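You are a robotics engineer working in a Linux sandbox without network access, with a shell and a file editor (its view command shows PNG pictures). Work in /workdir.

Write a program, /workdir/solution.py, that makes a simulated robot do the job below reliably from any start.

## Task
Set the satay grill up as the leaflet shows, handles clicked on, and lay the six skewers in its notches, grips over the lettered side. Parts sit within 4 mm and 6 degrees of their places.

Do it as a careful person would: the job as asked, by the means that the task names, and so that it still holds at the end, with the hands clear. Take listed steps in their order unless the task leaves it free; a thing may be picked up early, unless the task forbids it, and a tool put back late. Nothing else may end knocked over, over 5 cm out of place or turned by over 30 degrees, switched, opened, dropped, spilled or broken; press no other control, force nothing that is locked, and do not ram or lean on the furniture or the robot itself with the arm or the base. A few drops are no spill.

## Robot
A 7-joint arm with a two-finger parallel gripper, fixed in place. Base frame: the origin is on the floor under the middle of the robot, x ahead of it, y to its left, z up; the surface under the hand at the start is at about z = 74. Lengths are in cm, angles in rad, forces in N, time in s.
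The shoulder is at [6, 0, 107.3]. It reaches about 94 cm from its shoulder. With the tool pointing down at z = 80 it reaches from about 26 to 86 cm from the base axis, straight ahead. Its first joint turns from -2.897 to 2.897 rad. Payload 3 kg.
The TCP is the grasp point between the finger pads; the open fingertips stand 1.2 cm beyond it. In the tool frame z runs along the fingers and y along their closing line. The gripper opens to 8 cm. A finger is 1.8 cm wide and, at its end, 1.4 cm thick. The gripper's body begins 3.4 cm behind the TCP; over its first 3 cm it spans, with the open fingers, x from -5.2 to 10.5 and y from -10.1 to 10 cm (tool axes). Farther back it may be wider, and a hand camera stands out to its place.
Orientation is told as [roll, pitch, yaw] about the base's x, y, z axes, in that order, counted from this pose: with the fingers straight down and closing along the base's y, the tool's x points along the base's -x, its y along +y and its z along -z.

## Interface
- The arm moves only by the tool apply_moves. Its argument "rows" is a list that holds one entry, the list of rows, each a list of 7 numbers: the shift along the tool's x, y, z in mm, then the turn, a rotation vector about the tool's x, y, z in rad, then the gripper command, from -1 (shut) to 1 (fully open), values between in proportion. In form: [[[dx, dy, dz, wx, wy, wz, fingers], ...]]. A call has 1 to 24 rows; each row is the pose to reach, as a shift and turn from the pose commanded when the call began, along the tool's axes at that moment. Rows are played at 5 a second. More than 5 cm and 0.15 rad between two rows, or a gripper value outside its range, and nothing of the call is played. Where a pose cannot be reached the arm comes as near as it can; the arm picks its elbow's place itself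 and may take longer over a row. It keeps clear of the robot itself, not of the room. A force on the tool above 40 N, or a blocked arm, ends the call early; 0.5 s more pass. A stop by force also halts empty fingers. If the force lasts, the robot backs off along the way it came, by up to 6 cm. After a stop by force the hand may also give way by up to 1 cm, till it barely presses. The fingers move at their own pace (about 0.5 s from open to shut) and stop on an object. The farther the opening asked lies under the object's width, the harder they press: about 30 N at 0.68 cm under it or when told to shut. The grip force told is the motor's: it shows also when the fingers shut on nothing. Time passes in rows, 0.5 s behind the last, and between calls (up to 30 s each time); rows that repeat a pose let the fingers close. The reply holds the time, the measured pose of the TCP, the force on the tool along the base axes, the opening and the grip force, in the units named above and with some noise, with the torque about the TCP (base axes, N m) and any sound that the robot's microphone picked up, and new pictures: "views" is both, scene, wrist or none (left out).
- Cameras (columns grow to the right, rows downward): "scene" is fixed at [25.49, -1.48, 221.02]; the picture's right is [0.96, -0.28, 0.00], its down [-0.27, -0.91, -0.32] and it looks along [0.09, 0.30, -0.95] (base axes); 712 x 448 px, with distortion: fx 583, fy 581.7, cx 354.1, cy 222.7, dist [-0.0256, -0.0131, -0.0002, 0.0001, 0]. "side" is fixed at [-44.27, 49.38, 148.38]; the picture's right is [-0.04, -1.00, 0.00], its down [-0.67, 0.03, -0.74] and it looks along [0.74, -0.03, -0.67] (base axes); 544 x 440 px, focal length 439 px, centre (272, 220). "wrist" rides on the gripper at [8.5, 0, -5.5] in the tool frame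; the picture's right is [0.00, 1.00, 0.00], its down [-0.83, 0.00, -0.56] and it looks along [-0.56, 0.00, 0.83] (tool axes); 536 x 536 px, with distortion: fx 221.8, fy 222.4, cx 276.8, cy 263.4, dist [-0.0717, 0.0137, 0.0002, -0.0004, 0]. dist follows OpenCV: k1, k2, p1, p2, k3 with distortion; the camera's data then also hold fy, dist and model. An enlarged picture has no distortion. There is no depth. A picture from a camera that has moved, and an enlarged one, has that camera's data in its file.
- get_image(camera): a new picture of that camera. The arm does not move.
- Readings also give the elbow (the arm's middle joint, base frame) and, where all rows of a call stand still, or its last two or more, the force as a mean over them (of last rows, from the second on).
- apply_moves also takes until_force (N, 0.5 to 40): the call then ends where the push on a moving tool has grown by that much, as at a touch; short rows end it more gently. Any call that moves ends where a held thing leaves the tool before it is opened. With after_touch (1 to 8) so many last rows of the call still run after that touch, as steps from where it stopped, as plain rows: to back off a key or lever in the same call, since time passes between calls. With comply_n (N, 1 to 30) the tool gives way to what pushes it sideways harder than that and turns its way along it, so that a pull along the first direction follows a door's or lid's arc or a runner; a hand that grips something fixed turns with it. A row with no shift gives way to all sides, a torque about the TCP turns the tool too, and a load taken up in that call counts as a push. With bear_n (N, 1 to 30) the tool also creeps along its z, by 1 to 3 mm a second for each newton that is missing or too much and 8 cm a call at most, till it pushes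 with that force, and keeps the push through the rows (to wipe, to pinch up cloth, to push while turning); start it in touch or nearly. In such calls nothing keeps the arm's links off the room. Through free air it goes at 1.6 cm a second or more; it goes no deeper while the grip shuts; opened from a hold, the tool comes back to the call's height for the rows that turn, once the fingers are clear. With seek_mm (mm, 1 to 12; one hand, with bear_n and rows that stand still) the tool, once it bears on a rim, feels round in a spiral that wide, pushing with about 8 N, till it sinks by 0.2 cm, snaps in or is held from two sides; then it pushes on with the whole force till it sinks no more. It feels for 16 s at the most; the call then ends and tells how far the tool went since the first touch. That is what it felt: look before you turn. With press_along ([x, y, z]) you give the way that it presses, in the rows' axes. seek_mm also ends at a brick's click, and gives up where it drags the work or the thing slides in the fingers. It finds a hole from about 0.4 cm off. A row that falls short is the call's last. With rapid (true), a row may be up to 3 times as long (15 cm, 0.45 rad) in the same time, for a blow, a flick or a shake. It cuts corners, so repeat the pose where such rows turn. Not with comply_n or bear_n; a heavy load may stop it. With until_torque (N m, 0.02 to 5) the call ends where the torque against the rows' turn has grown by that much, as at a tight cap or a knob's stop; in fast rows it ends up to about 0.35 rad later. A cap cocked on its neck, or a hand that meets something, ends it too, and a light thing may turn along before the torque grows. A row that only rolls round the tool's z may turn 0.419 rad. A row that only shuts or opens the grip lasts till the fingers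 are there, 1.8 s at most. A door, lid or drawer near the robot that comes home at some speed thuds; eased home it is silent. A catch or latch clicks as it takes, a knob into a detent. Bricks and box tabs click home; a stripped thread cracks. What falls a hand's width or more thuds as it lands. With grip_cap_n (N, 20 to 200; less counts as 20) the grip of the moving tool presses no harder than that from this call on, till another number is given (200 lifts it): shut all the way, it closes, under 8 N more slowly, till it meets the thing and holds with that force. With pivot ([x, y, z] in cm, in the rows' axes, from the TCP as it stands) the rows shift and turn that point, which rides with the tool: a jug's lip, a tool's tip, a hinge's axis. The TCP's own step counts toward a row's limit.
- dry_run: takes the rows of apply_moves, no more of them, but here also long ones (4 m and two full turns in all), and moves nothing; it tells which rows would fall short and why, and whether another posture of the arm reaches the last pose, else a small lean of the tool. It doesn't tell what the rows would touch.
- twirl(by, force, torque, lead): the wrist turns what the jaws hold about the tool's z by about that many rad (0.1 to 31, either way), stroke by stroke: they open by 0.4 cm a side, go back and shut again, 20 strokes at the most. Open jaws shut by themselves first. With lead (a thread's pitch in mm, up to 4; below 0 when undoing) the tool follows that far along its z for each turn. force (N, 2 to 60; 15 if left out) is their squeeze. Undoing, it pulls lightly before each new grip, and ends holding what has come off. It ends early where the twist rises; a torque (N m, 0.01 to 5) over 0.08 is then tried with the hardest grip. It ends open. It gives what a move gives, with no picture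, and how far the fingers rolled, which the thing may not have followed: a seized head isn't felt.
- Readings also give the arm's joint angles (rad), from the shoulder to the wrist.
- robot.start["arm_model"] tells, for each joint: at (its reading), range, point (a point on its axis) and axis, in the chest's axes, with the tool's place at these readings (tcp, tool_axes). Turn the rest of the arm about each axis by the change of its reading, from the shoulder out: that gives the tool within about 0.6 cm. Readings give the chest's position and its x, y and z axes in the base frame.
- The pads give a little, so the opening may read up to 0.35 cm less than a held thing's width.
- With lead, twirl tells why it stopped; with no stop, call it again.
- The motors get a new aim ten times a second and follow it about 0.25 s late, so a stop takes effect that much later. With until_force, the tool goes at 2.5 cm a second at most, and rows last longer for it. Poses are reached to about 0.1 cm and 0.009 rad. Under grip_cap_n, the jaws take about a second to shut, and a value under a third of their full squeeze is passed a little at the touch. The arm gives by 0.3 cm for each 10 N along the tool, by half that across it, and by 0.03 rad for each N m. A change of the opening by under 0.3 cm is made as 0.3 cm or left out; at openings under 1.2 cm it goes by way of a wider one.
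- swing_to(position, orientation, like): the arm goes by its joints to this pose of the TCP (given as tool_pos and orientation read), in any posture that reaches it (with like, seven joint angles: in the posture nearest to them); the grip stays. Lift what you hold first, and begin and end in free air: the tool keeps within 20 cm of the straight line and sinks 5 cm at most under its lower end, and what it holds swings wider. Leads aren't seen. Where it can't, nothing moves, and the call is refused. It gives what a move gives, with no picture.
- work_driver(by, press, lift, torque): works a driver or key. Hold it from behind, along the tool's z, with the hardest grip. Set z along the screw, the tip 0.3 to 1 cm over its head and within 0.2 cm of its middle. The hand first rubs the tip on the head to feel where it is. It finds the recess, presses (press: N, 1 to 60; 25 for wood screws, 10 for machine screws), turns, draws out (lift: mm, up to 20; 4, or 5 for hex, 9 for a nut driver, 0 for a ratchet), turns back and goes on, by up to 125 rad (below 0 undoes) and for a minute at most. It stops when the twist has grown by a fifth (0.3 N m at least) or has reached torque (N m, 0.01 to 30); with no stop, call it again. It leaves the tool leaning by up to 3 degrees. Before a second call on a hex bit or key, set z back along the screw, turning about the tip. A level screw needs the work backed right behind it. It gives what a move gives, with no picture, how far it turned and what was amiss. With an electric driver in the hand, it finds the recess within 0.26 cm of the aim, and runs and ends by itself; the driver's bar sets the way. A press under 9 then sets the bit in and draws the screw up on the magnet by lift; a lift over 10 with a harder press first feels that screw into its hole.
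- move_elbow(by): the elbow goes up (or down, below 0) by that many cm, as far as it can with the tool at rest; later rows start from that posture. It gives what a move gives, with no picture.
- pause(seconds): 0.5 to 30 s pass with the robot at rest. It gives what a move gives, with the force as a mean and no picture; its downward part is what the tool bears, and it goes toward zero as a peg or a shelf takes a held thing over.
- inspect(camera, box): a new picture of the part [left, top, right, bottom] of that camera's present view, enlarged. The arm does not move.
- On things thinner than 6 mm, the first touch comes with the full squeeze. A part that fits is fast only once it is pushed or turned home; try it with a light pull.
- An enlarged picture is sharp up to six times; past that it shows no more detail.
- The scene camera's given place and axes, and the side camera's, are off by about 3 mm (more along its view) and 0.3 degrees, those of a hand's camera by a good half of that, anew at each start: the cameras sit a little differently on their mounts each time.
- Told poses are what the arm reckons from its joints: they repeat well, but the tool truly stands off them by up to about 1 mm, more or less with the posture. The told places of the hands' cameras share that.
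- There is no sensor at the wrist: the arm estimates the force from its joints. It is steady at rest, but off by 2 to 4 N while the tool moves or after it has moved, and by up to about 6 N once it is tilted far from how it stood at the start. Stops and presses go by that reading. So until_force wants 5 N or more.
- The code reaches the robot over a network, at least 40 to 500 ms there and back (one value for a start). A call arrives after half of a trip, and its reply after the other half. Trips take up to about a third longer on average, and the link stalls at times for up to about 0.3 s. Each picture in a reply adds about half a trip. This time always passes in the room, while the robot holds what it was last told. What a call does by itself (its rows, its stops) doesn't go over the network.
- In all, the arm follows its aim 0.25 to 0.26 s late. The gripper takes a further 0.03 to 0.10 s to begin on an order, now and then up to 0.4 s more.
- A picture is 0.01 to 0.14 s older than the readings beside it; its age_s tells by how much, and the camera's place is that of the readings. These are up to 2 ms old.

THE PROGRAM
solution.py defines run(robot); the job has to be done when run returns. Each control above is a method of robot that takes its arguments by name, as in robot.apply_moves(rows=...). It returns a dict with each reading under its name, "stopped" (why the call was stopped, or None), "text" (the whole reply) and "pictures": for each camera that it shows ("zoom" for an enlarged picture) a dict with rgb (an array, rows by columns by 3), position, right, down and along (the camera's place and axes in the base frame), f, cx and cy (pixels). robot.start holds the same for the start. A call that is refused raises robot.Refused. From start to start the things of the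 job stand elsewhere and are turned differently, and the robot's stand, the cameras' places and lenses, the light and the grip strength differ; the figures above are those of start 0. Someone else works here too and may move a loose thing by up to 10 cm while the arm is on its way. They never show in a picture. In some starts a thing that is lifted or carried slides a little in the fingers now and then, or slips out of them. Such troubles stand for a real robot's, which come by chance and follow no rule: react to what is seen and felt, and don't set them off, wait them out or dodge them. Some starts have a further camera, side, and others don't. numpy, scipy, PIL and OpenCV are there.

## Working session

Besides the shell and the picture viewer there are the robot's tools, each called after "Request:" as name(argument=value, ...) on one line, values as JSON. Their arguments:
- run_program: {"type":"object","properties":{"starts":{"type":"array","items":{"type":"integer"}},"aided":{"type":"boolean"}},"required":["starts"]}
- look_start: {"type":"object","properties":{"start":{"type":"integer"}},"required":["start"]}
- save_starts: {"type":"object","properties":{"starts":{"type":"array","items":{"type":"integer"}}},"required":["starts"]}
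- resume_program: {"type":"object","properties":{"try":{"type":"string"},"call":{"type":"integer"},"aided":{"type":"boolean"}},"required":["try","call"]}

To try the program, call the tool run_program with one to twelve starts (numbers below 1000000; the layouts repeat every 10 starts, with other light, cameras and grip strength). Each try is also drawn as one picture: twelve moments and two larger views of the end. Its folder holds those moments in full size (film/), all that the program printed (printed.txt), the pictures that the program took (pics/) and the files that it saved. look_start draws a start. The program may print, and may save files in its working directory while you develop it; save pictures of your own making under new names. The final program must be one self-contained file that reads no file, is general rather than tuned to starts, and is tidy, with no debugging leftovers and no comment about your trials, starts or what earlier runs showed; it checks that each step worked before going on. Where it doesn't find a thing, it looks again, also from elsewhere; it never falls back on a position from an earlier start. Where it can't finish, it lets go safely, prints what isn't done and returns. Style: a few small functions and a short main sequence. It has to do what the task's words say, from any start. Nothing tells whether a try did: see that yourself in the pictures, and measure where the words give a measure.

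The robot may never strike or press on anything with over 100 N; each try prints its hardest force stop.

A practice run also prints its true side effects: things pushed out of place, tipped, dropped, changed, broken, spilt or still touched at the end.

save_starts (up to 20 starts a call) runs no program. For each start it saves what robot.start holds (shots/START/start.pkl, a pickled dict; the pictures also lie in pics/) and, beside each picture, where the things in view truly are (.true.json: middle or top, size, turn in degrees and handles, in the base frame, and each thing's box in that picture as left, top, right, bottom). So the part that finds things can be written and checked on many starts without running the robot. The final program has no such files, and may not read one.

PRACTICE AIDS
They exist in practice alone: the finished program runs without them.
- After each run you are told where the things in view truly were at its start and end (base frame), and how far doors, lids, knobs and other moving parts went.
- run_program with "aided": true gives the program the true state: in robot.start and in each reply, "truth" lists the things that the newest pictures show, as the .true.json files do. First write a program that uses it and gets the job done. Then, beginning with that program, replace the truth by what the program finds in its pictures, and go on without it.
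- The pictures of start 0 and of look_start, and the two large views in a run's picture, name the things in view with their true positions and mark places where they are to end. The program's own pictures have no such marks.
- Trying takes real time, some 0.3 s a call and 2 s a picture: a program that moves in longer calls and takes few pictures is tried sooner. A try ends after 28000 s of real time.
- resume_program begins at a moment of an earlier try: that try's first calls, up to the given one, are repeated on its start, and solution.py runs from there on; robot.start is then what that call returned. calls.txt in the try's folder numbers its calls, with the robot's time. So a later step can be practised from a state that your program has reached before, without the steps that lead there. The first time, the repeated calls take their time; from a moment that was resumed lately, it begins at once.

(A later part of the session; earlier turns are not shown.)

Request:
run_program(starts=[440,441,442,443,444,445,446,447,448,449])

```text
start 440: the program ran to its end; ended at 750 s after 545 calls; force stops 0; side effects: none; picture: runs/113_start440/film.png
truly, at the start (base frame, cm): grill firebox middle [39.8, 41.1, 79.1], turned -46.0 degrees; fire grate middle [20.2, 57.0, 76.2], turned 46.0 degrees; charcoal log middle [9.3, 65.1, 75.7], turned 103.0 degrees; charcoal log middle [36.2, 80.6, 75.7], turned 87.0 degrees; charcoal log middle [12.3, 75.1, 75.7], turned -147.0 degrees; charcoal log middle [23.5, 80.1, 75.7], turned 25.0 degrees; notched rail middle [27.5, 29.0, 76.3], turned -41.0 degrees; notched rail middle [30.4, 32.3, 76.3], turned -41.0 degrees; shrimp skewer middle [47.5, 7.2, 75.4], turned -123.0 degrees; vegetable skewer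 middle [72.4, 19.7, 75.6], turned -150.0 degrees; shrimp skewer middle [56.6, 9.7, 75.5], turned 45.0 degrees; shrimp skewer middle [60.2, 13.3, 75.5], turned 45.0 degrees; vegetable skewer middle [67.7, 38.6, 74.8], turned -143.0 degrees; shrimp skewer middle [63.8, 16.9, 75.5], turned 45.0 degrees; grill handle middle [-5.2, 65.8, 75.2], turned -88.0 degrees; grill handle middle [3.4, 53.8, 75.2], turned 150.0 degrees
truly, at the end (base frame, cm): grill firebox middle [39.8, 41.1, 79.1], turned -46.0 degrees; fire grate middle [39.7, 41.1, 80.4], turned -46.0 degrees; charcoal log middle [33.3, 47.8, 80.5], turned 134.0 degrees; charcoal log middle [42.4, 38.3, 80.5], turned 134.0 degrees; charcoal log middle [46.3, 34.5, 80.5], turned 134.0 degrees; charcoal log middle [37.2, 43.9, 80.5], turned -44.0 degrees; notched rail middle [35.3, 36.7, 84.0], turned -46.0 degrees; notched rail middle [44.2, 45.6, 84.0], turned -46.0 degrees; shrimp skewer middle [30.3, 47.5, 85.0], turned -46.0 degrees; vegetable skewer middle [33.4, 44.3, 85.0], turned -46.0 degrees; shrimp skewer middle [36.5, 41.1, 85.0], turned -46.0 degrees; shrimp skewer middle [39.6, 37.8, 85.0], turned -46.0 degrees; vegetable skewer middle [42.8, 34.6, 85.0], turned -46.0 degrees; shrimp skewer middle [46.1, 31.5, 85.0], turned -45.0 degrees; grill handle middle [51.2, 29.5, 81.7], turned -45.0 degrees; grill handle middle [28.4, 52.8, 81.7], turned 135.0 degrees

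start 441: the program ran to its end; ended at 884 s after 579 calls; force stops 0; side effects: none; picture: runs/113_start441/film.png
truly, at the start (base frame, cm): grill firebox middle [55.6, 33.3, 79.1], turned -47.0 degrees; fire grate middle [35.1, 54.7, 76.2], turned 60.0 degrees; charcoal log middle [18.4, 62.1, 75.7], turned -41.0 degrees; charcoal log middle [37.6, 77.8, 75.7], turned -71.0 degrees; charcoal log middle [22.8, 72.0, 75.7], turned 49.0 degrees; charcoal log middle [55.1, 50.7, 75.7], turned -134.0 degrees; notched rail middle [42.3, 22.3, 76.3], turned -46.0 degrees; notched rail middle [45.4, 25.4, 76.3], turned -46.0 degrees; shrimp skewer middle [64.1, -4.0, 75.1], turned -128.0 degrees; vegetable skewer middle [81.6, 13.4, 75.6], turned 45.0 degrees; shrimp skewer middle [70.7, 2.6, 75.5], turned 45.0 degrees; shrimp skewer middle [74.4, 6.2, 75.5], turned 45.0 degrees; vegetable skewer middle [86.1, 15.3, 75.6], turned -132.0 degrees; shrimp skewer middle [78.0, 9.8, 75.5], turned 45.0 degrees; grill handle middle [9.9, 56.2, 75.2], turned 31.0 degrees; grill handle middle [18.1, 44.9, 75.2], turned 59.0 degrees
truly, at the end (base frame, cm): grill firebox middle [55.6, 33.3, 79.1], turned -47.0 degrees; fire grate middle [55.7, 33.2, 80.4], turned -47.0 degrees; charcoal log middle [49.3, 40.2, 80.5], turned -48.0 degrees; charcoal log middle [58.2, 30.4, 80.5], turned -47.0 degrees; charcoal log middle [62.0, 26.3, 80.5], turned -47.0 degrees; charcoal log middle [53.0, 36.2, 80.5], turned 133.0 degrees; notched rail middle [51.0, 29.1, 84.0], turned -47.0 degrees; notched rail middle [60.3, 37.5, 84.0], turned -47.0 degrees; shrimp skewer middle [46.3, 39.9, 85.0], turned -47.0 degrees; vegetable skewer middle [58.5, 26.8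, 85.0], turned -48.0 degrees; shrimp skewer middle [52.4, 33.4, 85.0], turned -48.0 degrees; shrimp skewer middle [55.4, 30.1, 85.0], turned -47.0 degrees; vegetable skewer middle [49.5, 36.7, 85.0], turned -47.0 degrees; shrimp skewer middle [61.4, 23.5, 85.0], turned -47.0 degrees; grill handle middle [66.6, 21.3, 81.7], turned -47.0 degrees; grill handle middle [44.6, 45.3, 81.7], turned -48.0 degrees
Trying again: the arm was stopped on its way (stopped in row 3: the held thing left the tool; the commanded pose is now the measured one)
Trying again: the arm was stopped on its way (stopped in row 10: the held thing left the tool; the commanded pose is now the measured one)
Trying again: the arm was stopped on its way (stopped in row 3: the held thing left the tool; the commanded pose is now the measured one)
Trying again: the arm was stopped on its way (stopped in row 4: the held thing left the tool; the commanded pose is now the measured one)
Trying again: the arm was stopped on its way (stopped in row 3: the held thing left the tool; the commanded pose is now the measured one)

start 442: the program ran to its end; ended at 850 s after 520 calls; force stops 0; side effects: none; picture: runs/113_start442/film.png
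truly, at the start (base frame, cm): grill firebox middle [46.8, 34.4, 79.1], turned -51.0 degrees; fire grate middle [28.2, 53.8, 76.2], turned 49.0 degrees; charcoal log middle [5.3, 55.6, 75.7], turned -61.0 degrees; charcoal log middle [43.1, 79.4, 75.7], turned -140.0 degrees; charcoal log middle [37.4, 74.4, 75.7], turned -138.0 degrees; charcoal log middle [58.0, 48.3, 75.7], turned 3.0 degrees; notched rail middle [37.1, 17.5, 76.3], turned -50.0 degrees; notched rail middle [40.5, 20.3, 76.3], turned -50.0 degrees; shrimp skewer middle [58.3, -5.4, 75.1], turned -142.0 degrees; vegetable skewer middle [75.6, 11.9, 75.6], turned 40.0 degrees; shrimp skewer middle [63.8, 2.1, 75.5], turned 40.0 degrees; shrimp skewer middle [67.7, 5.4, 75.5], turned 40.0 degrees; vegetable skewer middle [72.3, 37.4, 74.8], turned -136.0 degrees; shrimp skewer middle [71.7, 8.6, 75.5], turned 40.0 degrees; grill handle middle [16.0, 39.3, 75.2], turned 79.0 degrees; grill handle middle [17.9, 60.5, 75.2], turned 118.0 degrees
truly, at the end (base frame, cm): grill firebox middle [46.8, 34.4, 79.1], turned -51.0 degrees; fire grate middle [47.0, 34.4, 80.4], turned -51.0 degrees; charcoal log middle [41.0, 41.7, 80.5], turned -52.0 degrees; charcoal log middle [49.3, 31.4, 80.5], turned 129.0 degrees; charcoal log middle [44.3, 37.4, 80.5], turned 129.0 degrees; charcoal log middle [52.7, 27.1, 80.5], turned -51.0 degrees; notched rail middle [42.0, 30.4, 84.0], turned -51.0 degrees; notched rail middle [51.7, 38.4, 84.0], turned -51.0 degrees; shrimp skewer middle [52.1, 24.3, 85.0], turned -51.0 degrees; vegetable skewer middle [40.9, 38.3, 85.0], turned -51.0 degrees; shrimp skewer middle [37.9, 41.7, 85.0], turned -51.0 degrees; shrimp skewer middle [43.6, 34.8, 85.0], turned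 -51.0 degrees; vegetable skewer middle [49.1, 27.6, 85.0], turned -51.0 degrees; shrimp skewer middle [46.4, 31.2, 85.0], turned -51.0 degrees; grill handle middle [36.7, 47.1, 81.7], turned -51.0 degrees; grill handle middle [57.0, 21.6, 81.7], turned 129.0 degrees

start 443: the program ran to its end; ended at 722 s after 499 calls; force stops 0; side effects: none; picture: runs/113_start443/film.png
truly, at the start (base frame, cm): grill firebox middle [52.0, 14.6, 79.1], turned -92.0 degrees; fire grate middle [53.0, 41.7, 76.2], turned 0.0 degrees; charcoal log middle [44.5, 60.5, 75.7], turned -143.0 degrees; charcoal log middle [71.4, 32.0, 75.7], turned 77.0 degrees; charcoal log middle [56.3, 57.9, 75.7], turned -175.0 degrees; charcoal log middle [66.7, 57.7, 75.7], turned 74.0 degrees; notched rail middle [35.3, 18.3, 76.3], turned -91.0 degrees; notched rail middle [39.7, 18.2, 76.3], turned -91.0 degrees; shrimp skewer middle [36.0, -12.8, 75.5], turned 2.0 degrees; vegetable skewer middle [69.2, 13.7, 74.8], turned -163.0 degrees; shrimp skewer middle [42.3, -18.3, 75.5], turned -3.0 degrees; shrimp skewer middle [47.4, -18.5, 75.5], turned -3.0 degrees; vegetable skewer middle [60.3, -21.4, 75.6], turned 2.0 degrees; shrimp skewer middle [52.5, -18.7, 75.5], turned -3.0 degrees; grill handle middle [34.4, 48.6, 75.2], turned -21.0 degrees; grill handle middle [33.1, 63.1, 75.2], turned 53.0 degrees
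truly, at the end (base frame, cm): grill firebox middle [52.0, 14.6, 79.1], turned -92.0 degrees; fire grate middle [52.0, 14.6, 80.4], turned -92.0 degrees; charcoal log middle [52.2, 24.0, 80.5], turned 88.0 degrees; charcoal log middle [51.8, 5.3, 80.5], turned -92.0 degrees; charcoal log middle [52.0, 18.4, 80.5], turned 88.0 degrees; charcoal log middle [51.9, 10.8, 80.5], turned -92.0 degrees; notched rail middle [45.7, 14.8, 84.0], turned -92.0 degrees; notched rail middle [58.4, 14.4, 84.0], turned -92.0 degrees; shrimp skewer middle [50.0, 25.8, 85.0], turned -92.0 degrees; vegetable skewer middle [49.5, 7.9, 85.0], turned -91.0 degrees; shrimp skewer middle [49.7, 17.0, 85.0], turned -92.0 degrees; shrimp skewer middle [49.7, 12.5, 85.0], turned -92.0 degrees; vegetable skewer middle [49.8, 21.4, 85.0], turned -91.0 degrees; shrimp skewer middle [49.4, 3.5, 85.0], turned -92.0 degrees; grill handle middle [52.5, 30.9, 81.7], turned -92.0 degrees; grill handle middle [51.6, -1.7, 81.7], turned -91.0 degrees

start 444: the program ran to its end; ended at 780 s after 521 calls; force stops 0; side effects: none; picture: runs/113_start444/film.png
truly, at the start (base frame, cm): grill firebox middle [58.7, 22.6, 79.1], turned -41.0 degrees; fire grate middle [37.7, 39.0, 76.2], turned 48.0 degrees; charcoal log middle [16.9, 55.0, 75.7], turned -80.0 degrees; charcoal log middle [42.0, 71.8, 75.7], turned -67.0 degrees; charcoal log middle [33.5, 63.1, 75.7], turned 123.0 degrees; charcoal log middle [29.2, 50.2, 75.7], turned -68.0 degrees; notched rail middle [42.2, 8.3, 76.3], turned -49.0 degrees; notched rail middle [45.5, 11.2, 76.3], turned -49.0 degrees; shrimp skewer middle [61.3, -14.3, 75.2], turned -135.0 degrees; vegetable skewer middle [82.6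, -1.9, 75.6], turned 45.0 degrees; shrimp skewer middle [71.8, -12.7, 75.5], turned 45.0 degrees; shrimp skewer middle [75.4, -9.1, 75.5], turned 45.0 degrees; vegetable skewer middle [86.2, 1.7, 75.6], turned 45.0 degrees; shrimp skewer middle [79.0, -5.5, 75.5], turned 45.0 degrees; grill handle middle [13.9, 40.1, 75.2], turned -78.0 degrees; grill handle middle [25.9, 24.2, 75.2], turned -106.0 degrees
truly, at the end (base frame, cm): grill firebox middle [58.7, 22.6, 79.1], turned -41.0 degrees; fire grate middle [58.7, 22.6, 80.4], turned 139.0 degrees; charcoal log middle [65.7, 16.4, 80.5], turned -41.0 degrees; charcoal log middle [61.5, 20.0, 80.5], turned -40.0 degrees; charcoal log middle [55.7, 25.0, 80.5], turned 139.0 degrees; charcoal log middle [51.6, 28.6, 80.5], turned -41.0 degrees; notched rail middle [62.9, 27.2, 84.0], turned -41.0 degrees; notched rail middle [54.6, 17.7, 84.0], turned -41.0 degrees; shrimp skewer middle [48.6, 28.0, 85.1], turned -41.0 degrees; vegetable skewer middle [52.1, 25.2, 85.1], turned -41.0 degrees; shrimp skewer middle [55.4, 22.1, 85.1], turned -41.0 degrees; shrimp skewer middle [59.0, 19.3, 85.1], turned -41.0 degrees; vegetable skewer middle [62.2, 16.3, 85.1], turned -41.0 degrees; shrimp skewer middle [65.6, 13.3, 85.1], turned -41.0 degrees; grill handle middle [71.0, 11.9, 81.7], turned -40.0 degrees; grill handle middle [46.4, 33.2, 81.7], turned 139.0 degrees
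Trying again: the shrimp skewer is not where it was

start 445: the program ran to its end; ended at 816 s after 535 calls; force stops 0; side effects: none; picture: runs/113_start445/film.png
truly, at the start (base frame, cm): grill firebox middle [47.7, 41.4, 79.1], turned -40.0 degrees; fire grate middle [31.5, 60.9, 76.2], turned 46.0 degrees; charcoal log middle [5.0, 70.5, 75.7], turned -13.0 degrees; charcoal log middle [19.4, 74.0, 75.7], turned -112.0 degrees; charcoal log middle [51.2, 59.7, 75.7], turned -41.0 degrees; charcoal log middle [44.1, 78.2, 75.7], turned -141.0 degrees; notched rail middle [33.6, 29.8, 76.3], turned -44.0 degrees; notched rail middle [36.6, 33.0, 76.3], turned -44.0 degrees; shrimp skewer middle [60.2, 1.9, 75.5], turned 45.0 degrees; vegetable skewer middle [74.5, 16.4, 75.6], turned 45.0 degrees; shrimp skewer middle [63.8, 5.6, 75.5], turned 45.0 degrees; shrimp skewer middle [67.3, 9.2, 75.5], turned 45.0 degrees; vegetable skewer middle [82.7, 22.6, 75.4], turned -103.0 degrees; shrimp skewer middle [70.9, 12.8, 75.5], turned 45.0 degrees; grill handle middle [9.2, 56.0, 75.2], turned 76.0 degrees; grill handle middle [18.1, 43.9, 75.2], turned 54.0 degrees
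truly, at the end (base frame, cm): grill firebox middle [47.7, 41.4, 79.1], turned -40.0 degrees; fire grate middle [47.7, 41.4, 80.4], turned -40.0 degrees; charcoal log middle [40.5, 47.3, 80.5], turned 139.0 degrees; charcoal log middle [44.7, 43.9, 80.5], turned -40.0 degrees; charcoal log middle [54.9, 35.4, 80.5], turned -39.0 degrees; charcoal log middle [50.6, 38.9, 80.5], turned 140.0 degrees; notched rail middle [43.6, 36.7, 84.0], turned -40.0 degrees; notched rail middle [51.6, 46.3, 84.0], turned -40.0 degrees; shrimp skewer middle [37.6, 46.9, 85.0], turned -40.0 degrees; vegetable skewer middle [51.3, 35.3, 85.0], turned -40.0 degrees; shrimp skewer middle [44.4, 41.1, 85.0], turned -40.0 degrees; shrimp skewer middle [47.9, 38.2, 85.0], turned -40.0 degrees; vegetable skewer middle [41.0, 44.0, 85.0], turned -40.0 degrees; shrimp skewer middle [54.7, 32.3, 85.0], turned -40.0 degrees; grill handle middle [60.2, 31.0, 81.7], turned -40.0 degrees; grill handle middle [35.2, 51.9, 81.7], turned -40.0 degrees
Trying again: the arm was stopped on its way (stopped in row 7: the held thing left the tool; the commanded pose is now the measured one)
Trying again: the arm was stopped on its way (stopped in row 3: the held thing left the tool; the commanded pose is now the measured one)

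start 446: the program ran to its end; ended at 917 s after 627 calls; force stops 1, the hardest at 40 N; side effects: none; picture: runs/113_start446/film.png
truly, at the start (base frame, cm): grill firebox middle [41.5, 40.5, 79.1], turned -42.0 degrees; fire grate middle [22.1, 59.9, 76.2], turned 45.0 degrees; charcoal log middle [3.5, 70.9, 75.7], turned -31.0 degrees; charcoal log middle [16.2, 75.3, 75.7], turned -101.0 degrees; charcoal log middle [37.6, 74.4, 75.7], turned -124.0 degrees; charcoal log middle [25.2, 83.9, 75.7], turned 138.0 degrees; notched rail middle [26.3, 30.0, 76.3], turned -47.0 degrees; notched rail middle [29.5, 33.0, 76.3], turned -47.0 degrees; shrimp skewer middle [50.6, 1.2, 75.2], turned 38.0 degrees; vegetable skewer middle [67.2, 19.7, 75.6], turned 47.0 degrees; shrimp skewer middle [56.7, 8.5, 75.5], turned 47.0 degrees; shrimp skewer middle [60.2, 12.2, 75.5], turned 47.0 degrees; vegetable skewer middle [62.1, 40.7, 74.8], turned -116.0 degrees; shrimp skewer middle [63.7, 15.9, 75.5], turned 47.0 degrees; grill handle middle [2.3, 54.5, 75.2], turned 54.0 degrees; grill handle middle [10.6, 44.1, 75.2], turned 67.0 degrees
truly, at the end (base frame, cm): grill firebox middle [41.5, 40.5, 79.1], turned -42.0 degrees; fire grate middle [41.5, 40.5, 80.4], turned -43.0 degrees; charcoal log middle [34.6, 46.8, 80.5], turned -42.0 degrees; charcoal log middle [48.4, 34.4, 80.5], turned -43.0 degrees; charcoal log middle [38.7, 43.1, 80.5], turned 138.0 degrees; charcoal log middle [44.4, 38.0, 80.5], turned 137.0 degrees; notched rail middle [37.2, 35.9, 84.0], turned -42.0 degrees; notched rail middle [45.8, 45.2, 84.0], turned -42.0 degrees; shrimp skewer middle [31.7, 46.4, 85.0], turned -42.0 degrees; vegetable skewer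 middle [34.9, 43.3, 85.0], turned -42.0 degrees; shrimp skewer middle [38.3, 40.3, 85.0], turned -43.0 degrees; shrimp skewer middle [41.5, 37.2, 85.0], turned -42.0 degrees; vegetable skewer middle [44.9, 34.3, 85.0], turned -42.0 degrees; shrimp skewer middle [48.1, 31.1, 85.0], turned -42.0 degrees; grill handle middle [29.4, 51.5, 81.7], turned -43.0 degrees; grill handle middle [53.5, 29.5, 81.7], turned -42.0 degrees
Trying again: the arm was stopped on its way (stopped in row 5: the held thing left the tool; the commanded pose is now the measured one)

start 447: the program ran to its end; ended at 853 s after 520 calls; force stops 1, the hardest at 40 N; side effects: none; picture: runs/113_start447/film.png
truly, at the start (base frame, cm): grill firebox middle [41.3, 49.9, 79.1], turned -36.0 degrees; fire grate middle [19.9, 65.1, 76.2], turned 44.0 degrees; charcoal log middle [-0.3, 80.8, 75.7], turned 137.0 degrees; charcoal log middle [16.7, 78.6, 75.7], turned 50.0 degrees; charcoal log middle [45.9, 65.3, 75.7], turned -144.0 degrees; charcoal log middle [30.0, 83.1, 75.7], turned 132.0 degrees; notched rail middle [28.7, 35.7, 76.3], turned -45.0 degrees; notched rail middle [31.8, 38.8, 76.3], turned -45.0 degrees; shrimp skewer middle [46.1, 13.1, 74.7], turned 46.0 degrees; vegetable skewer middle [68.1, 29.3, 75.6], turned 51.0 degrees; shrimp skewer middle [58.3, 13.1, 75.5], turned -129.0 degrees; shrimp skewer middle [61.7, 21.4, 75.5], turned 51.0 degrees; vegetable skewer middle [74.7, 31.7, 75.6], turned -138.0 degrees; shrimp skewer middle [64.9, 25.4, 75.5], turned 51.0 degrees; grill handle middle [2.3, 64.5, 75.2], turned 83.0 degrees; grill handle middle [10.4, 48.2, 75.2], turned -137.0 degrees
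truly, at the end (base frame, cm): grill firebox middle [41.3, 49.9, 79.1], turned -36.0 degrees; fire grate middle [41.4, 50.0, 80.4], turned -36.0 degrees; charcoal log middle [48.7, 44.3, 80.5], turned 144.0 degrees; charcoal log middle [33.6, 55.5, 80.5], turned 146.0 degrees; charcoal log middle [38.1, 52.2, 80.5], turned 144.0 degrees; charcoal log middle [44.3, 47.6, 80.5], turned 143.0 degrees; notched rail middle [44.9, 55.0, 84.0], turned -36.0 degrees; notched rail middle [37.6, 44.8, 84.0], turned -36.0 degrees; shrimp skewer middle [30.8, 54.7, 85.0], turned -36.0 degrees; vegetable skewer middle [34.4, 51.9, 85.0], turned -36.0 degrees; shrimp skewer middle [38.1, 49.3, 85.0], turned -36.0 degrees; shrimp skewer middle [41.6, 46.6, 85.0], turned -36.0 degrees; vegetable skewer middle [45.2, 43.9, 85.0], turned -36.0 degrees; shrimp skewer middle [48.9, 41.2, 85.0], turned -36.0 degrees; grill handle middle [54.4, 40.2, 81.7], turned -37.0 degrees; grill handle middle [28.2, 59.5, 81.7], turned 144.0 degrees
Trying again: the arm was stopped on its way (stopped in row 9: the held thing left the tool; the commanded pose is now the measured one)

start 448: the program ran to its end; ended at 683 s after 505 calls; force stops 0; side effects: none; picture: runs/113_start448/film.png
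truly, at the start (base frame, cm): grill firebox middle [60.0, 15.6, 79.1], turned -94.0 degrees; fire grate middle [58.0, 41.7, 76.2], turned 0.0 degrees; charcoal log middle [49.2, 54.1, 75.7], turned 0.0 degrees; charcoal log middle [55.0, 53.1, 75.7], turned -2.0 degrees; charcoal log middle [62.1, 55.5, 75.7], turned -3.0 degrees; charcoal log middle [73.2, 54.8, 75.7], turned -147.0 degrees; notched rail middle [41.4, 18.1, 76.3], turned -98.0 degrees; notched rail middle [45.8, 17.5, 76.3], turned -98.0 degrees; shrimp skewer middle [40.8, -17.7, 75.5], turned -1.0 degrees; vegetable skewer middle [61.2, -17.9, 75.6], turned -1.0 degrees; shrimp skewer middle [45.9, -17.7, 75.5], turned -1.0 degrees; shrimp skewer middle [51.0, -17.8, 75.5], turned -1.0 degrees; vegetable skewer middle [83.1, -12.5, 74.8], turned 163.0 degrees; shrimp skewer middle [56.1, -17.8, 75.5], turned -1.0 degrees; grill handle middle [57.9, 66.7, 75.2], turned 100.0 degrees; grill handle middle [40.5, 49.2, 75.2], turned 1.0 degrees
truly, at the end (base frame, cm): grill firebox middle [60.0, 15.6, 79.1], turned -94.0 degrees; fire grate middle [60.0, 15.6, 80.4], turned -94.0 degrees; charcoal log middle [60.6, 25.0, 80.5], turned -94.0 degrees; charcoal log middle [59.5, 6.4, 80.5], turned -94.0 degrees; charcoal log middle [60.2, 19.5, 80.5], turned -94.0 degrees; charcoal log middle [59.6, 11.8, 80.5], turned 86.0 degrees; notched rail middle [66.3, 15.3, 84.0], turned -94.0 degrees; notched rail middle [53.8, 16.1, 84.0], turned -94.0 degrees; shrimp skewer middle [58.5, 27.0, 85.0], turned -94.0 degrees; vegetable skewer middle [58.3, 22.5, 85.0], turned -94.0 degrees; shrimp skewer middle [57.9, 18.0, 85.0], turned -94.0 degrees; shrimp skewer middle [57.7, 13.5, 85.0], turned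 -94.0 degrees; vegetable skewer middle [57.2, 9.0, 85.0], turned -94.0 degrees; shrimp skewer middle [57.0, 4.6, 85.0], turned -94.0 degrees; grill handle middle [58.9, -0.7, 81.7], turned 86.0 degrees; grill handle middle [61.2, 31.9, 81.7], turned -95.0 degrees

start 449: the program ran to its end; ended at 660 s after 466 calls; force stops 0; side effects: none; picture: runs/113_start449/film.png
truly, at the start (base frame, cm): grill firebox middle [39.6, 45.7, 79.1], turned 137.0 degrees; fire grate middle [15.9, 58.4, 76.2], turned 41.0 degrees; charcoal log middle [-11.6, 60.9, 75.7], turned 38.0 degrees; charcoal log middle [-1.9, 75.0, 75.7], turned 41.0 degrees; charcoal log middle [35.2, 78.9, 75.7], turned 78.0 degrees; charcoal log middle [17.1, 80.9, 75.7], turned -49.0 degrees; notched rail middle [23.8, 24.9, 76.3], turned -44.0 degrees; notched rail middle [26.9, 28.0, 76.3], turned -44.0 degrees; shrimp skewer middle [46.9, 5.8, 75.5], turned 45.0 degrees; vegetable skewer middle [61.2, 20.3, 75.6], turned 45.0 degrees; shrimp skewer middle [50.5, 9.4, 75.5], turned 45.0 degrees; shrimp skewer middle [54.0, 13.0, 75.5], turned 45.0 degrees; vegetable skewer middle [75.8, 29.5, 74.9], turned 101.0 degrees; shrimp skewer middle [57.6, 16.7, 75.5], turned 45.0 degrees; grill handle middle [6.2, 63.3, 75.2], turned 143.0 degrees; grill handle middle [21.5, 41.7, 75.2], turned -137.0 degrees
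truly, at the end (base frame, cm): grill firebox middle [39.6, 45.7, 79.1], turned 137.0 degrees; fire grate middle [39.6, 45.7, 80.4], turned 137.0 degrees; charcoal log middle [46.4, 39.3, 80.5], turned 137.0 degrees; charcoal log middle [32.7, 52.2, 80.5], turned -45.0 degrees; charcoal log middle [36.8, 48.4, 80.5], turned 136.0 degrees; charcoal log middle [42.4, 43.1, 80.5], turned 136.0 degrees; notched rail middle [35.2, 41.2, 84.0], turned -43.0 degrees; notched rail middle [43.9, 50.3, 84.0], turned -43.0 degrees; shrimp skewer middle [49.4, 39.8, 85.0], turned 136.0 degrees; vegetable skewer middle [46.1, 42.8, 85.0], turned 136.0 degrees; shrimp skewer middle [42.8, 45.9, 85.0], turned 137.0 degrees; shrimp skewer middle [39.6, 49.1, 85.0], turned 136.0 degrees; vegetable skewer middle [36.3, 52.2, 85.0], turned 137.0 degrees; shrimp skewer middle [33.1, 55.2, 85.0], turned 136.0 degrees; grill handle middle [51.4, 34.5, 81.7], turned -44.0 degrees; grill handle middle [27.7, 56.9, 81.7], turned -43.0 degrees
```

```bash
cd /workdir && cmp solution.py old/final_v6.py && echo same && python tmp/score.py <<EOF
440 39.8 41.1 -46|39.7 41.1 -46|33.3 47.8 134|42.4 38.3 134|46.3 34.5 134|37.2 43.9 -44|35.3 36.7 -46|44.2 45.6 -46|30.3 47.5 -46|33.4 44.3 -46|36.5 41.1 -46|39.6 37.8 -46|42.8 34.6 -46|46.1 31.5 -45|51.2 29.5 -45|28.4 52.8 135
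441 55.6 33.3 -47|55.7 33.2 -47|49.3 40.2 -48|58.2 30.4 -47|62.0 26.3 -47|53.0 36.2 133|51.0 29.1 -47|60.3 37.5 -47|46.3 39.9 -47|58.5 26.8 -48|52.4 33.4 -48|55.4 30.1 -47|49.5 36.7 -47|61.4 23.5 -47|66.6 21.3 -47|44.6 45.3 -48
442 46.8 34.4 -51|47.0 34.4 -51|41.0 41.7 -52|49.3 31.4 129|44.3 37.4 129|52.7 27.1 -51|42.0 30.4 -51|51.7 38.4 -51|52.1 24.3 -51|40.9 38.3 -51|37.9 41.7 -51|43.6 34.8 -51|49.1 27.6 -51|46.4 31.2 -51|36.7 47.1 -51|57.0 21.6 129
443 52.0 14.6 -92|52.0 14.6 -92|52.2 24.0 88|51.8 5.3 -92|52.0 18.4 88|51.9 10.8 -92|45.7 14.8 -92|58.4 14.4 -92|50.0 25.8 -92|49.5 7.9 -91|49.7 17.0 -92|49.7 12.5 -92|49.8 21.4 -91|49.4 3.5 -92|52.5 30.9 -92|51.6 -1.7 -91
444 58.7 22.6 -41|58.7 22.6 139|65.7 16.4 -41|61.5 20.0 -40|55.7 25.0 139|51.6 28.6 -41|62.9 27.2 -41|54.6 17.7 -41|48.6 28.0 -41|52.1 25.2 -41|55.4 22.1 -41|59.0 19.3 -41|62.2 16.3 -41|65.6 13.3 -41|71.0 11.9 -40|46.4 33.2 139
445 47.7 41.4 -40|47.7 41.4 -40|40.5 47.3 139|44.7 43.9 -40|54.9 35.4 -39|50.6 38.9 140|43.6 36.7 -40|51.6 46.3 -40|37.6 46.9 -40|51.3 35.3 -40|44.4 41.1 -40|47.9 38.2 -40|41.0 44.0 -40|54.7 32.3 -40|60.2 31.0 -40|35.2 51.9 -40
446 41.5 40.5 -42|41.5 40.5 -43|34.6 46.8 -42|48.4 34.4 -43|38.7 43.1 138|44.4 38.0 137|37.2 35.9 -42|45.8 45.2 -42|31.7 46.4 -42|34.9 43.3 -42|38.3 40.3 -43|41.5 37.2 -42|44.9 34.3 -42|48.1 31.1 -42|29.4 51.5 -43|53.5 29.5 -42
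447 41.3 49.9 -36|41.4 50.0 -36|48.7 44.3 144|33.6 55.5 146|38.1 52.2 144|44.3 47.6 143|44.9 55.0 -36|37.6 44.8 -36|30.8 54.7 -36|34.4 51.9 -36|38.1 49.3 -36|41.6 46.6 -36|45.2 43.9 -36|48.9 41.2 -36|54.4 40.2 -37|28.2 59.5 144
448 60.0 15.6 -94|60.0 15.6 -94|60.6 25.0 -94|59.5 6.4 -94|60.2 19.5 -94|59.6 11.8 86|66.3 15.3 -94|53.8 16.1 -94|58.5 27.0 -94|58.3 22.5 -94|57.9 18.0 -94|57.7 13.5 -94|57.2 9.0 -94|57.0 4.6 -94|58.9 -0.7 86|61.2 31.9 -95
449 39.6 45.7 137|39.6 45.7 137|46.4 39.3 137|32.7 52.2 -45|36.8 48.4 136|42.4 43.1 136|35.2 41.2 -43|43.9 50.3 -43|49.4 39.8 136|46.1 42.8 136|42.8 45.9 137|39.6 49.1 136|36.3 52.2 137|33.1 55.2 136|51.4 34.5 -44|27.7 56.9 -43
EOF
cat tmp/score.py; ls runs | grep ^113; ls runs/113_start441
```

```text
same
440 places filled 15 worst 0.27 cm (skewer), 2 deg
441 places filled 15 worst 0.28 cm (skewer), 1 deg
442 places filled 15 worst 0.27 cm (skewer), 1 deg
443 places filled 15 worst 0.20 cm (skewer), 1 deg
444 places filled 15 worst 0.18 cm (rail), 1 deg
445 places filled 15 worst 0.17 cm (rail), 1 deg
446 places filled 15 worst 0.23 cm (skewer), 1 deg
447 places filled 15 worst 0.22 cm (log), 2 deg
448 places filled 15 worst 0.25 cm (skewer), 1 deg
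449 places filled 15 worst 0.19 cm (log), 2 deg
import numpy as np,sys
# per start: box x y yaw | grate | 4 logs | 2 rails | 6 skewers (s v s s v s) | 2 handles, each x y yaw
N=4.5*(np.arange(6)-2.5)
G=[[(0,0)]]+[[(x,0) for x in(-9.3,-3.9,3.9,9.3)]]*4+[[(0,-6.32),(0,6.32)]]*2+[[(N[i],-2.4) for i in range(6) if (i%3==1)==v] for v in (0,1,0,0,1,0)]+[[(-16.3,0),(16.3,0)]]*2
names=['grate']+['log']*4+['rail']*2+['skewer']*6+['handle']*2
for line in sys.stdin:
    if not line.strip(): continue
    n,*v=line.replace('|',' ').split(); v=np.array(v,float).reshape(-1,3); b,P=v[0],v[1:]; a=np.radians(b[2]); R=np.array([[np.cos(a),np.sin(a)],[-np.sin(a),np.cos(a)]])
    E=[];seen=set()
    for p,g,k in zip(P,G,names):
        q=R@(p[:2]-b[:2]); e,t=min((np.hypot(*(q-t)),t) for t in g); per=360 if k=='skewer' else 180; seen.add((k,t))
        E.append((e,abs((p[2]-b[2]+per/2)%per-per/2),k))
    print(n,'places filled',len(seen),'worst %.2f cm (%s), %.0f deg'%(max(E)[0],max(E)[2],max(e[1] for e in E)))
113_start440
113_start441
113_start442
113_start443
113_start444
113_start445
113_start446
113_start447
113_start448
113_start449
calls.txt
film
film.png
pics
printed.txt
solution.py
```

View /workdir/runs/113_start441/film.png

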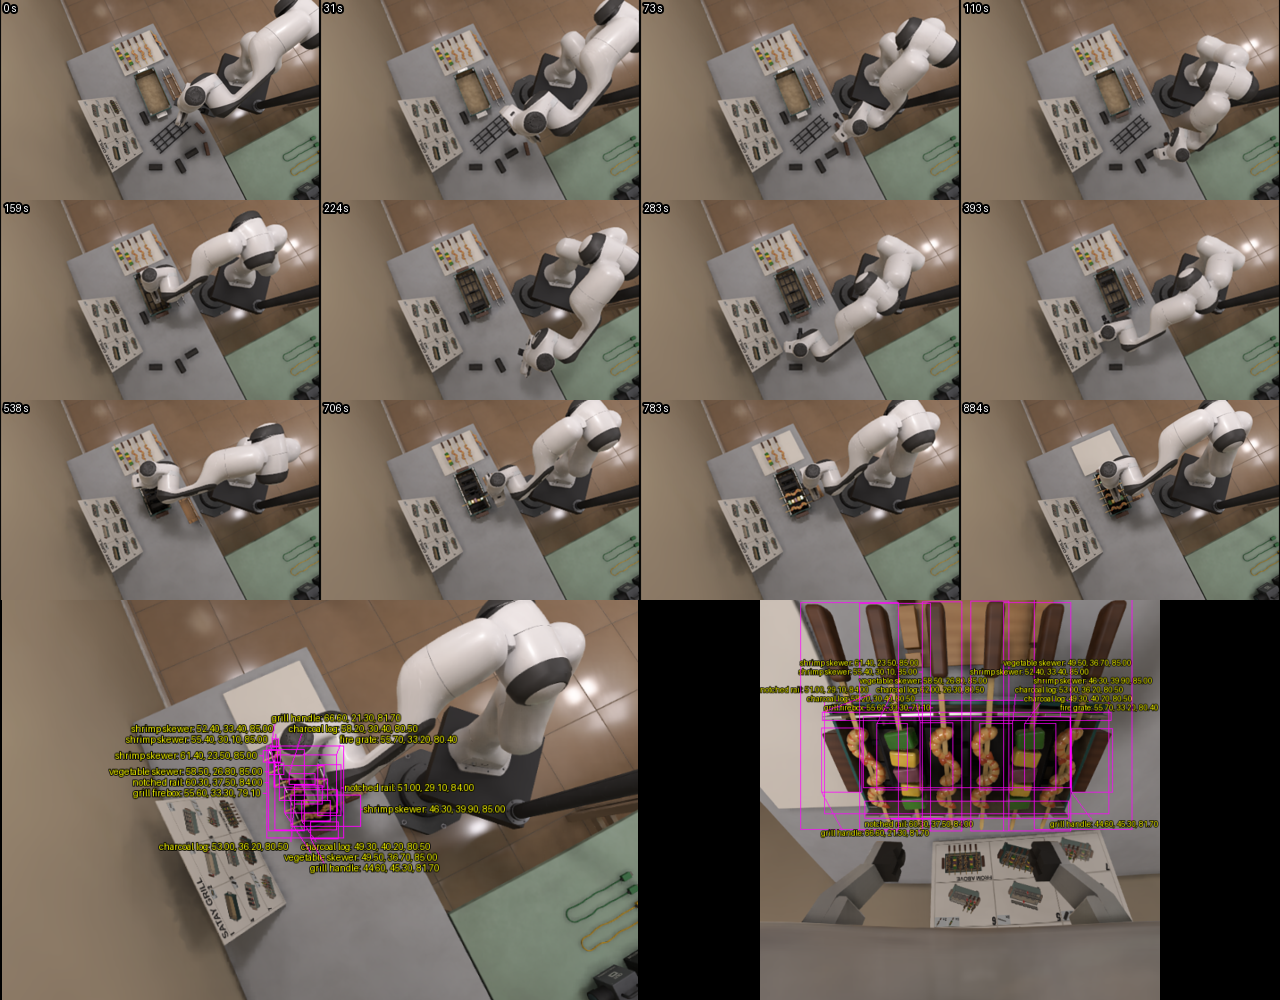

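```bash
cd /workdir && for s in 440 441 442 443 444 445 446 447 448 449; do echo "== $s"; cmp runs/113_start$s/solution.py solution.py; cat runs/113_start$s/printed.txt | cut -c1-160; grep -ic "force" runs/113_start$s/calls.txt; done; grep -nE "open\(|pickle|truth|np\.load|imread|imwrite" solution.py | head
```

```text
== 440
0
== 441
Trying again: the arm was stopped on its way (stopped in row 3: the held thing left the tool; the commanded pose is now the measured one)
Trying again: the arm was stopped on its way (stopped in row 10: the held thing left the tool; the commanded pose is now the measured one)
Trying again: the arm was stopped on its way (stopped in row 3: the held thing left the tool; the commanded pose is now the measured one)
Trying again: the arm was stopped on its way (stopped in row 4: the held thing left the tool; the commanded pose is now the measured one)
Trying again: the arm was stopped on its way (stopped in row 3: the held thing left the tool; the commanded pose is now the measured one)
0
== 442
0
== 443
0
== 444
Trying again: the shrimp skewer is not where it was
0
== 445
Trying again: the arm was stopped on its way (stopped in row 7: the held thing left the tool; the commanded pose is now the measured one)
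Trying again: the arm was stopped on its way (stopped in row 3: the held thing left the tool; the commanded pose is now the measured one)
0
== 446
Trying again: the arm was stopped on its way (stopped in row 5: the held thing left the tool; the commanded pose is now the measured one)
0
== 447
Trying again: the arm was stopped on its way (stopped in row 9: the held thing left the tool; the commanded pose is now the measured one)
0
== 448
0
== 449
0
```

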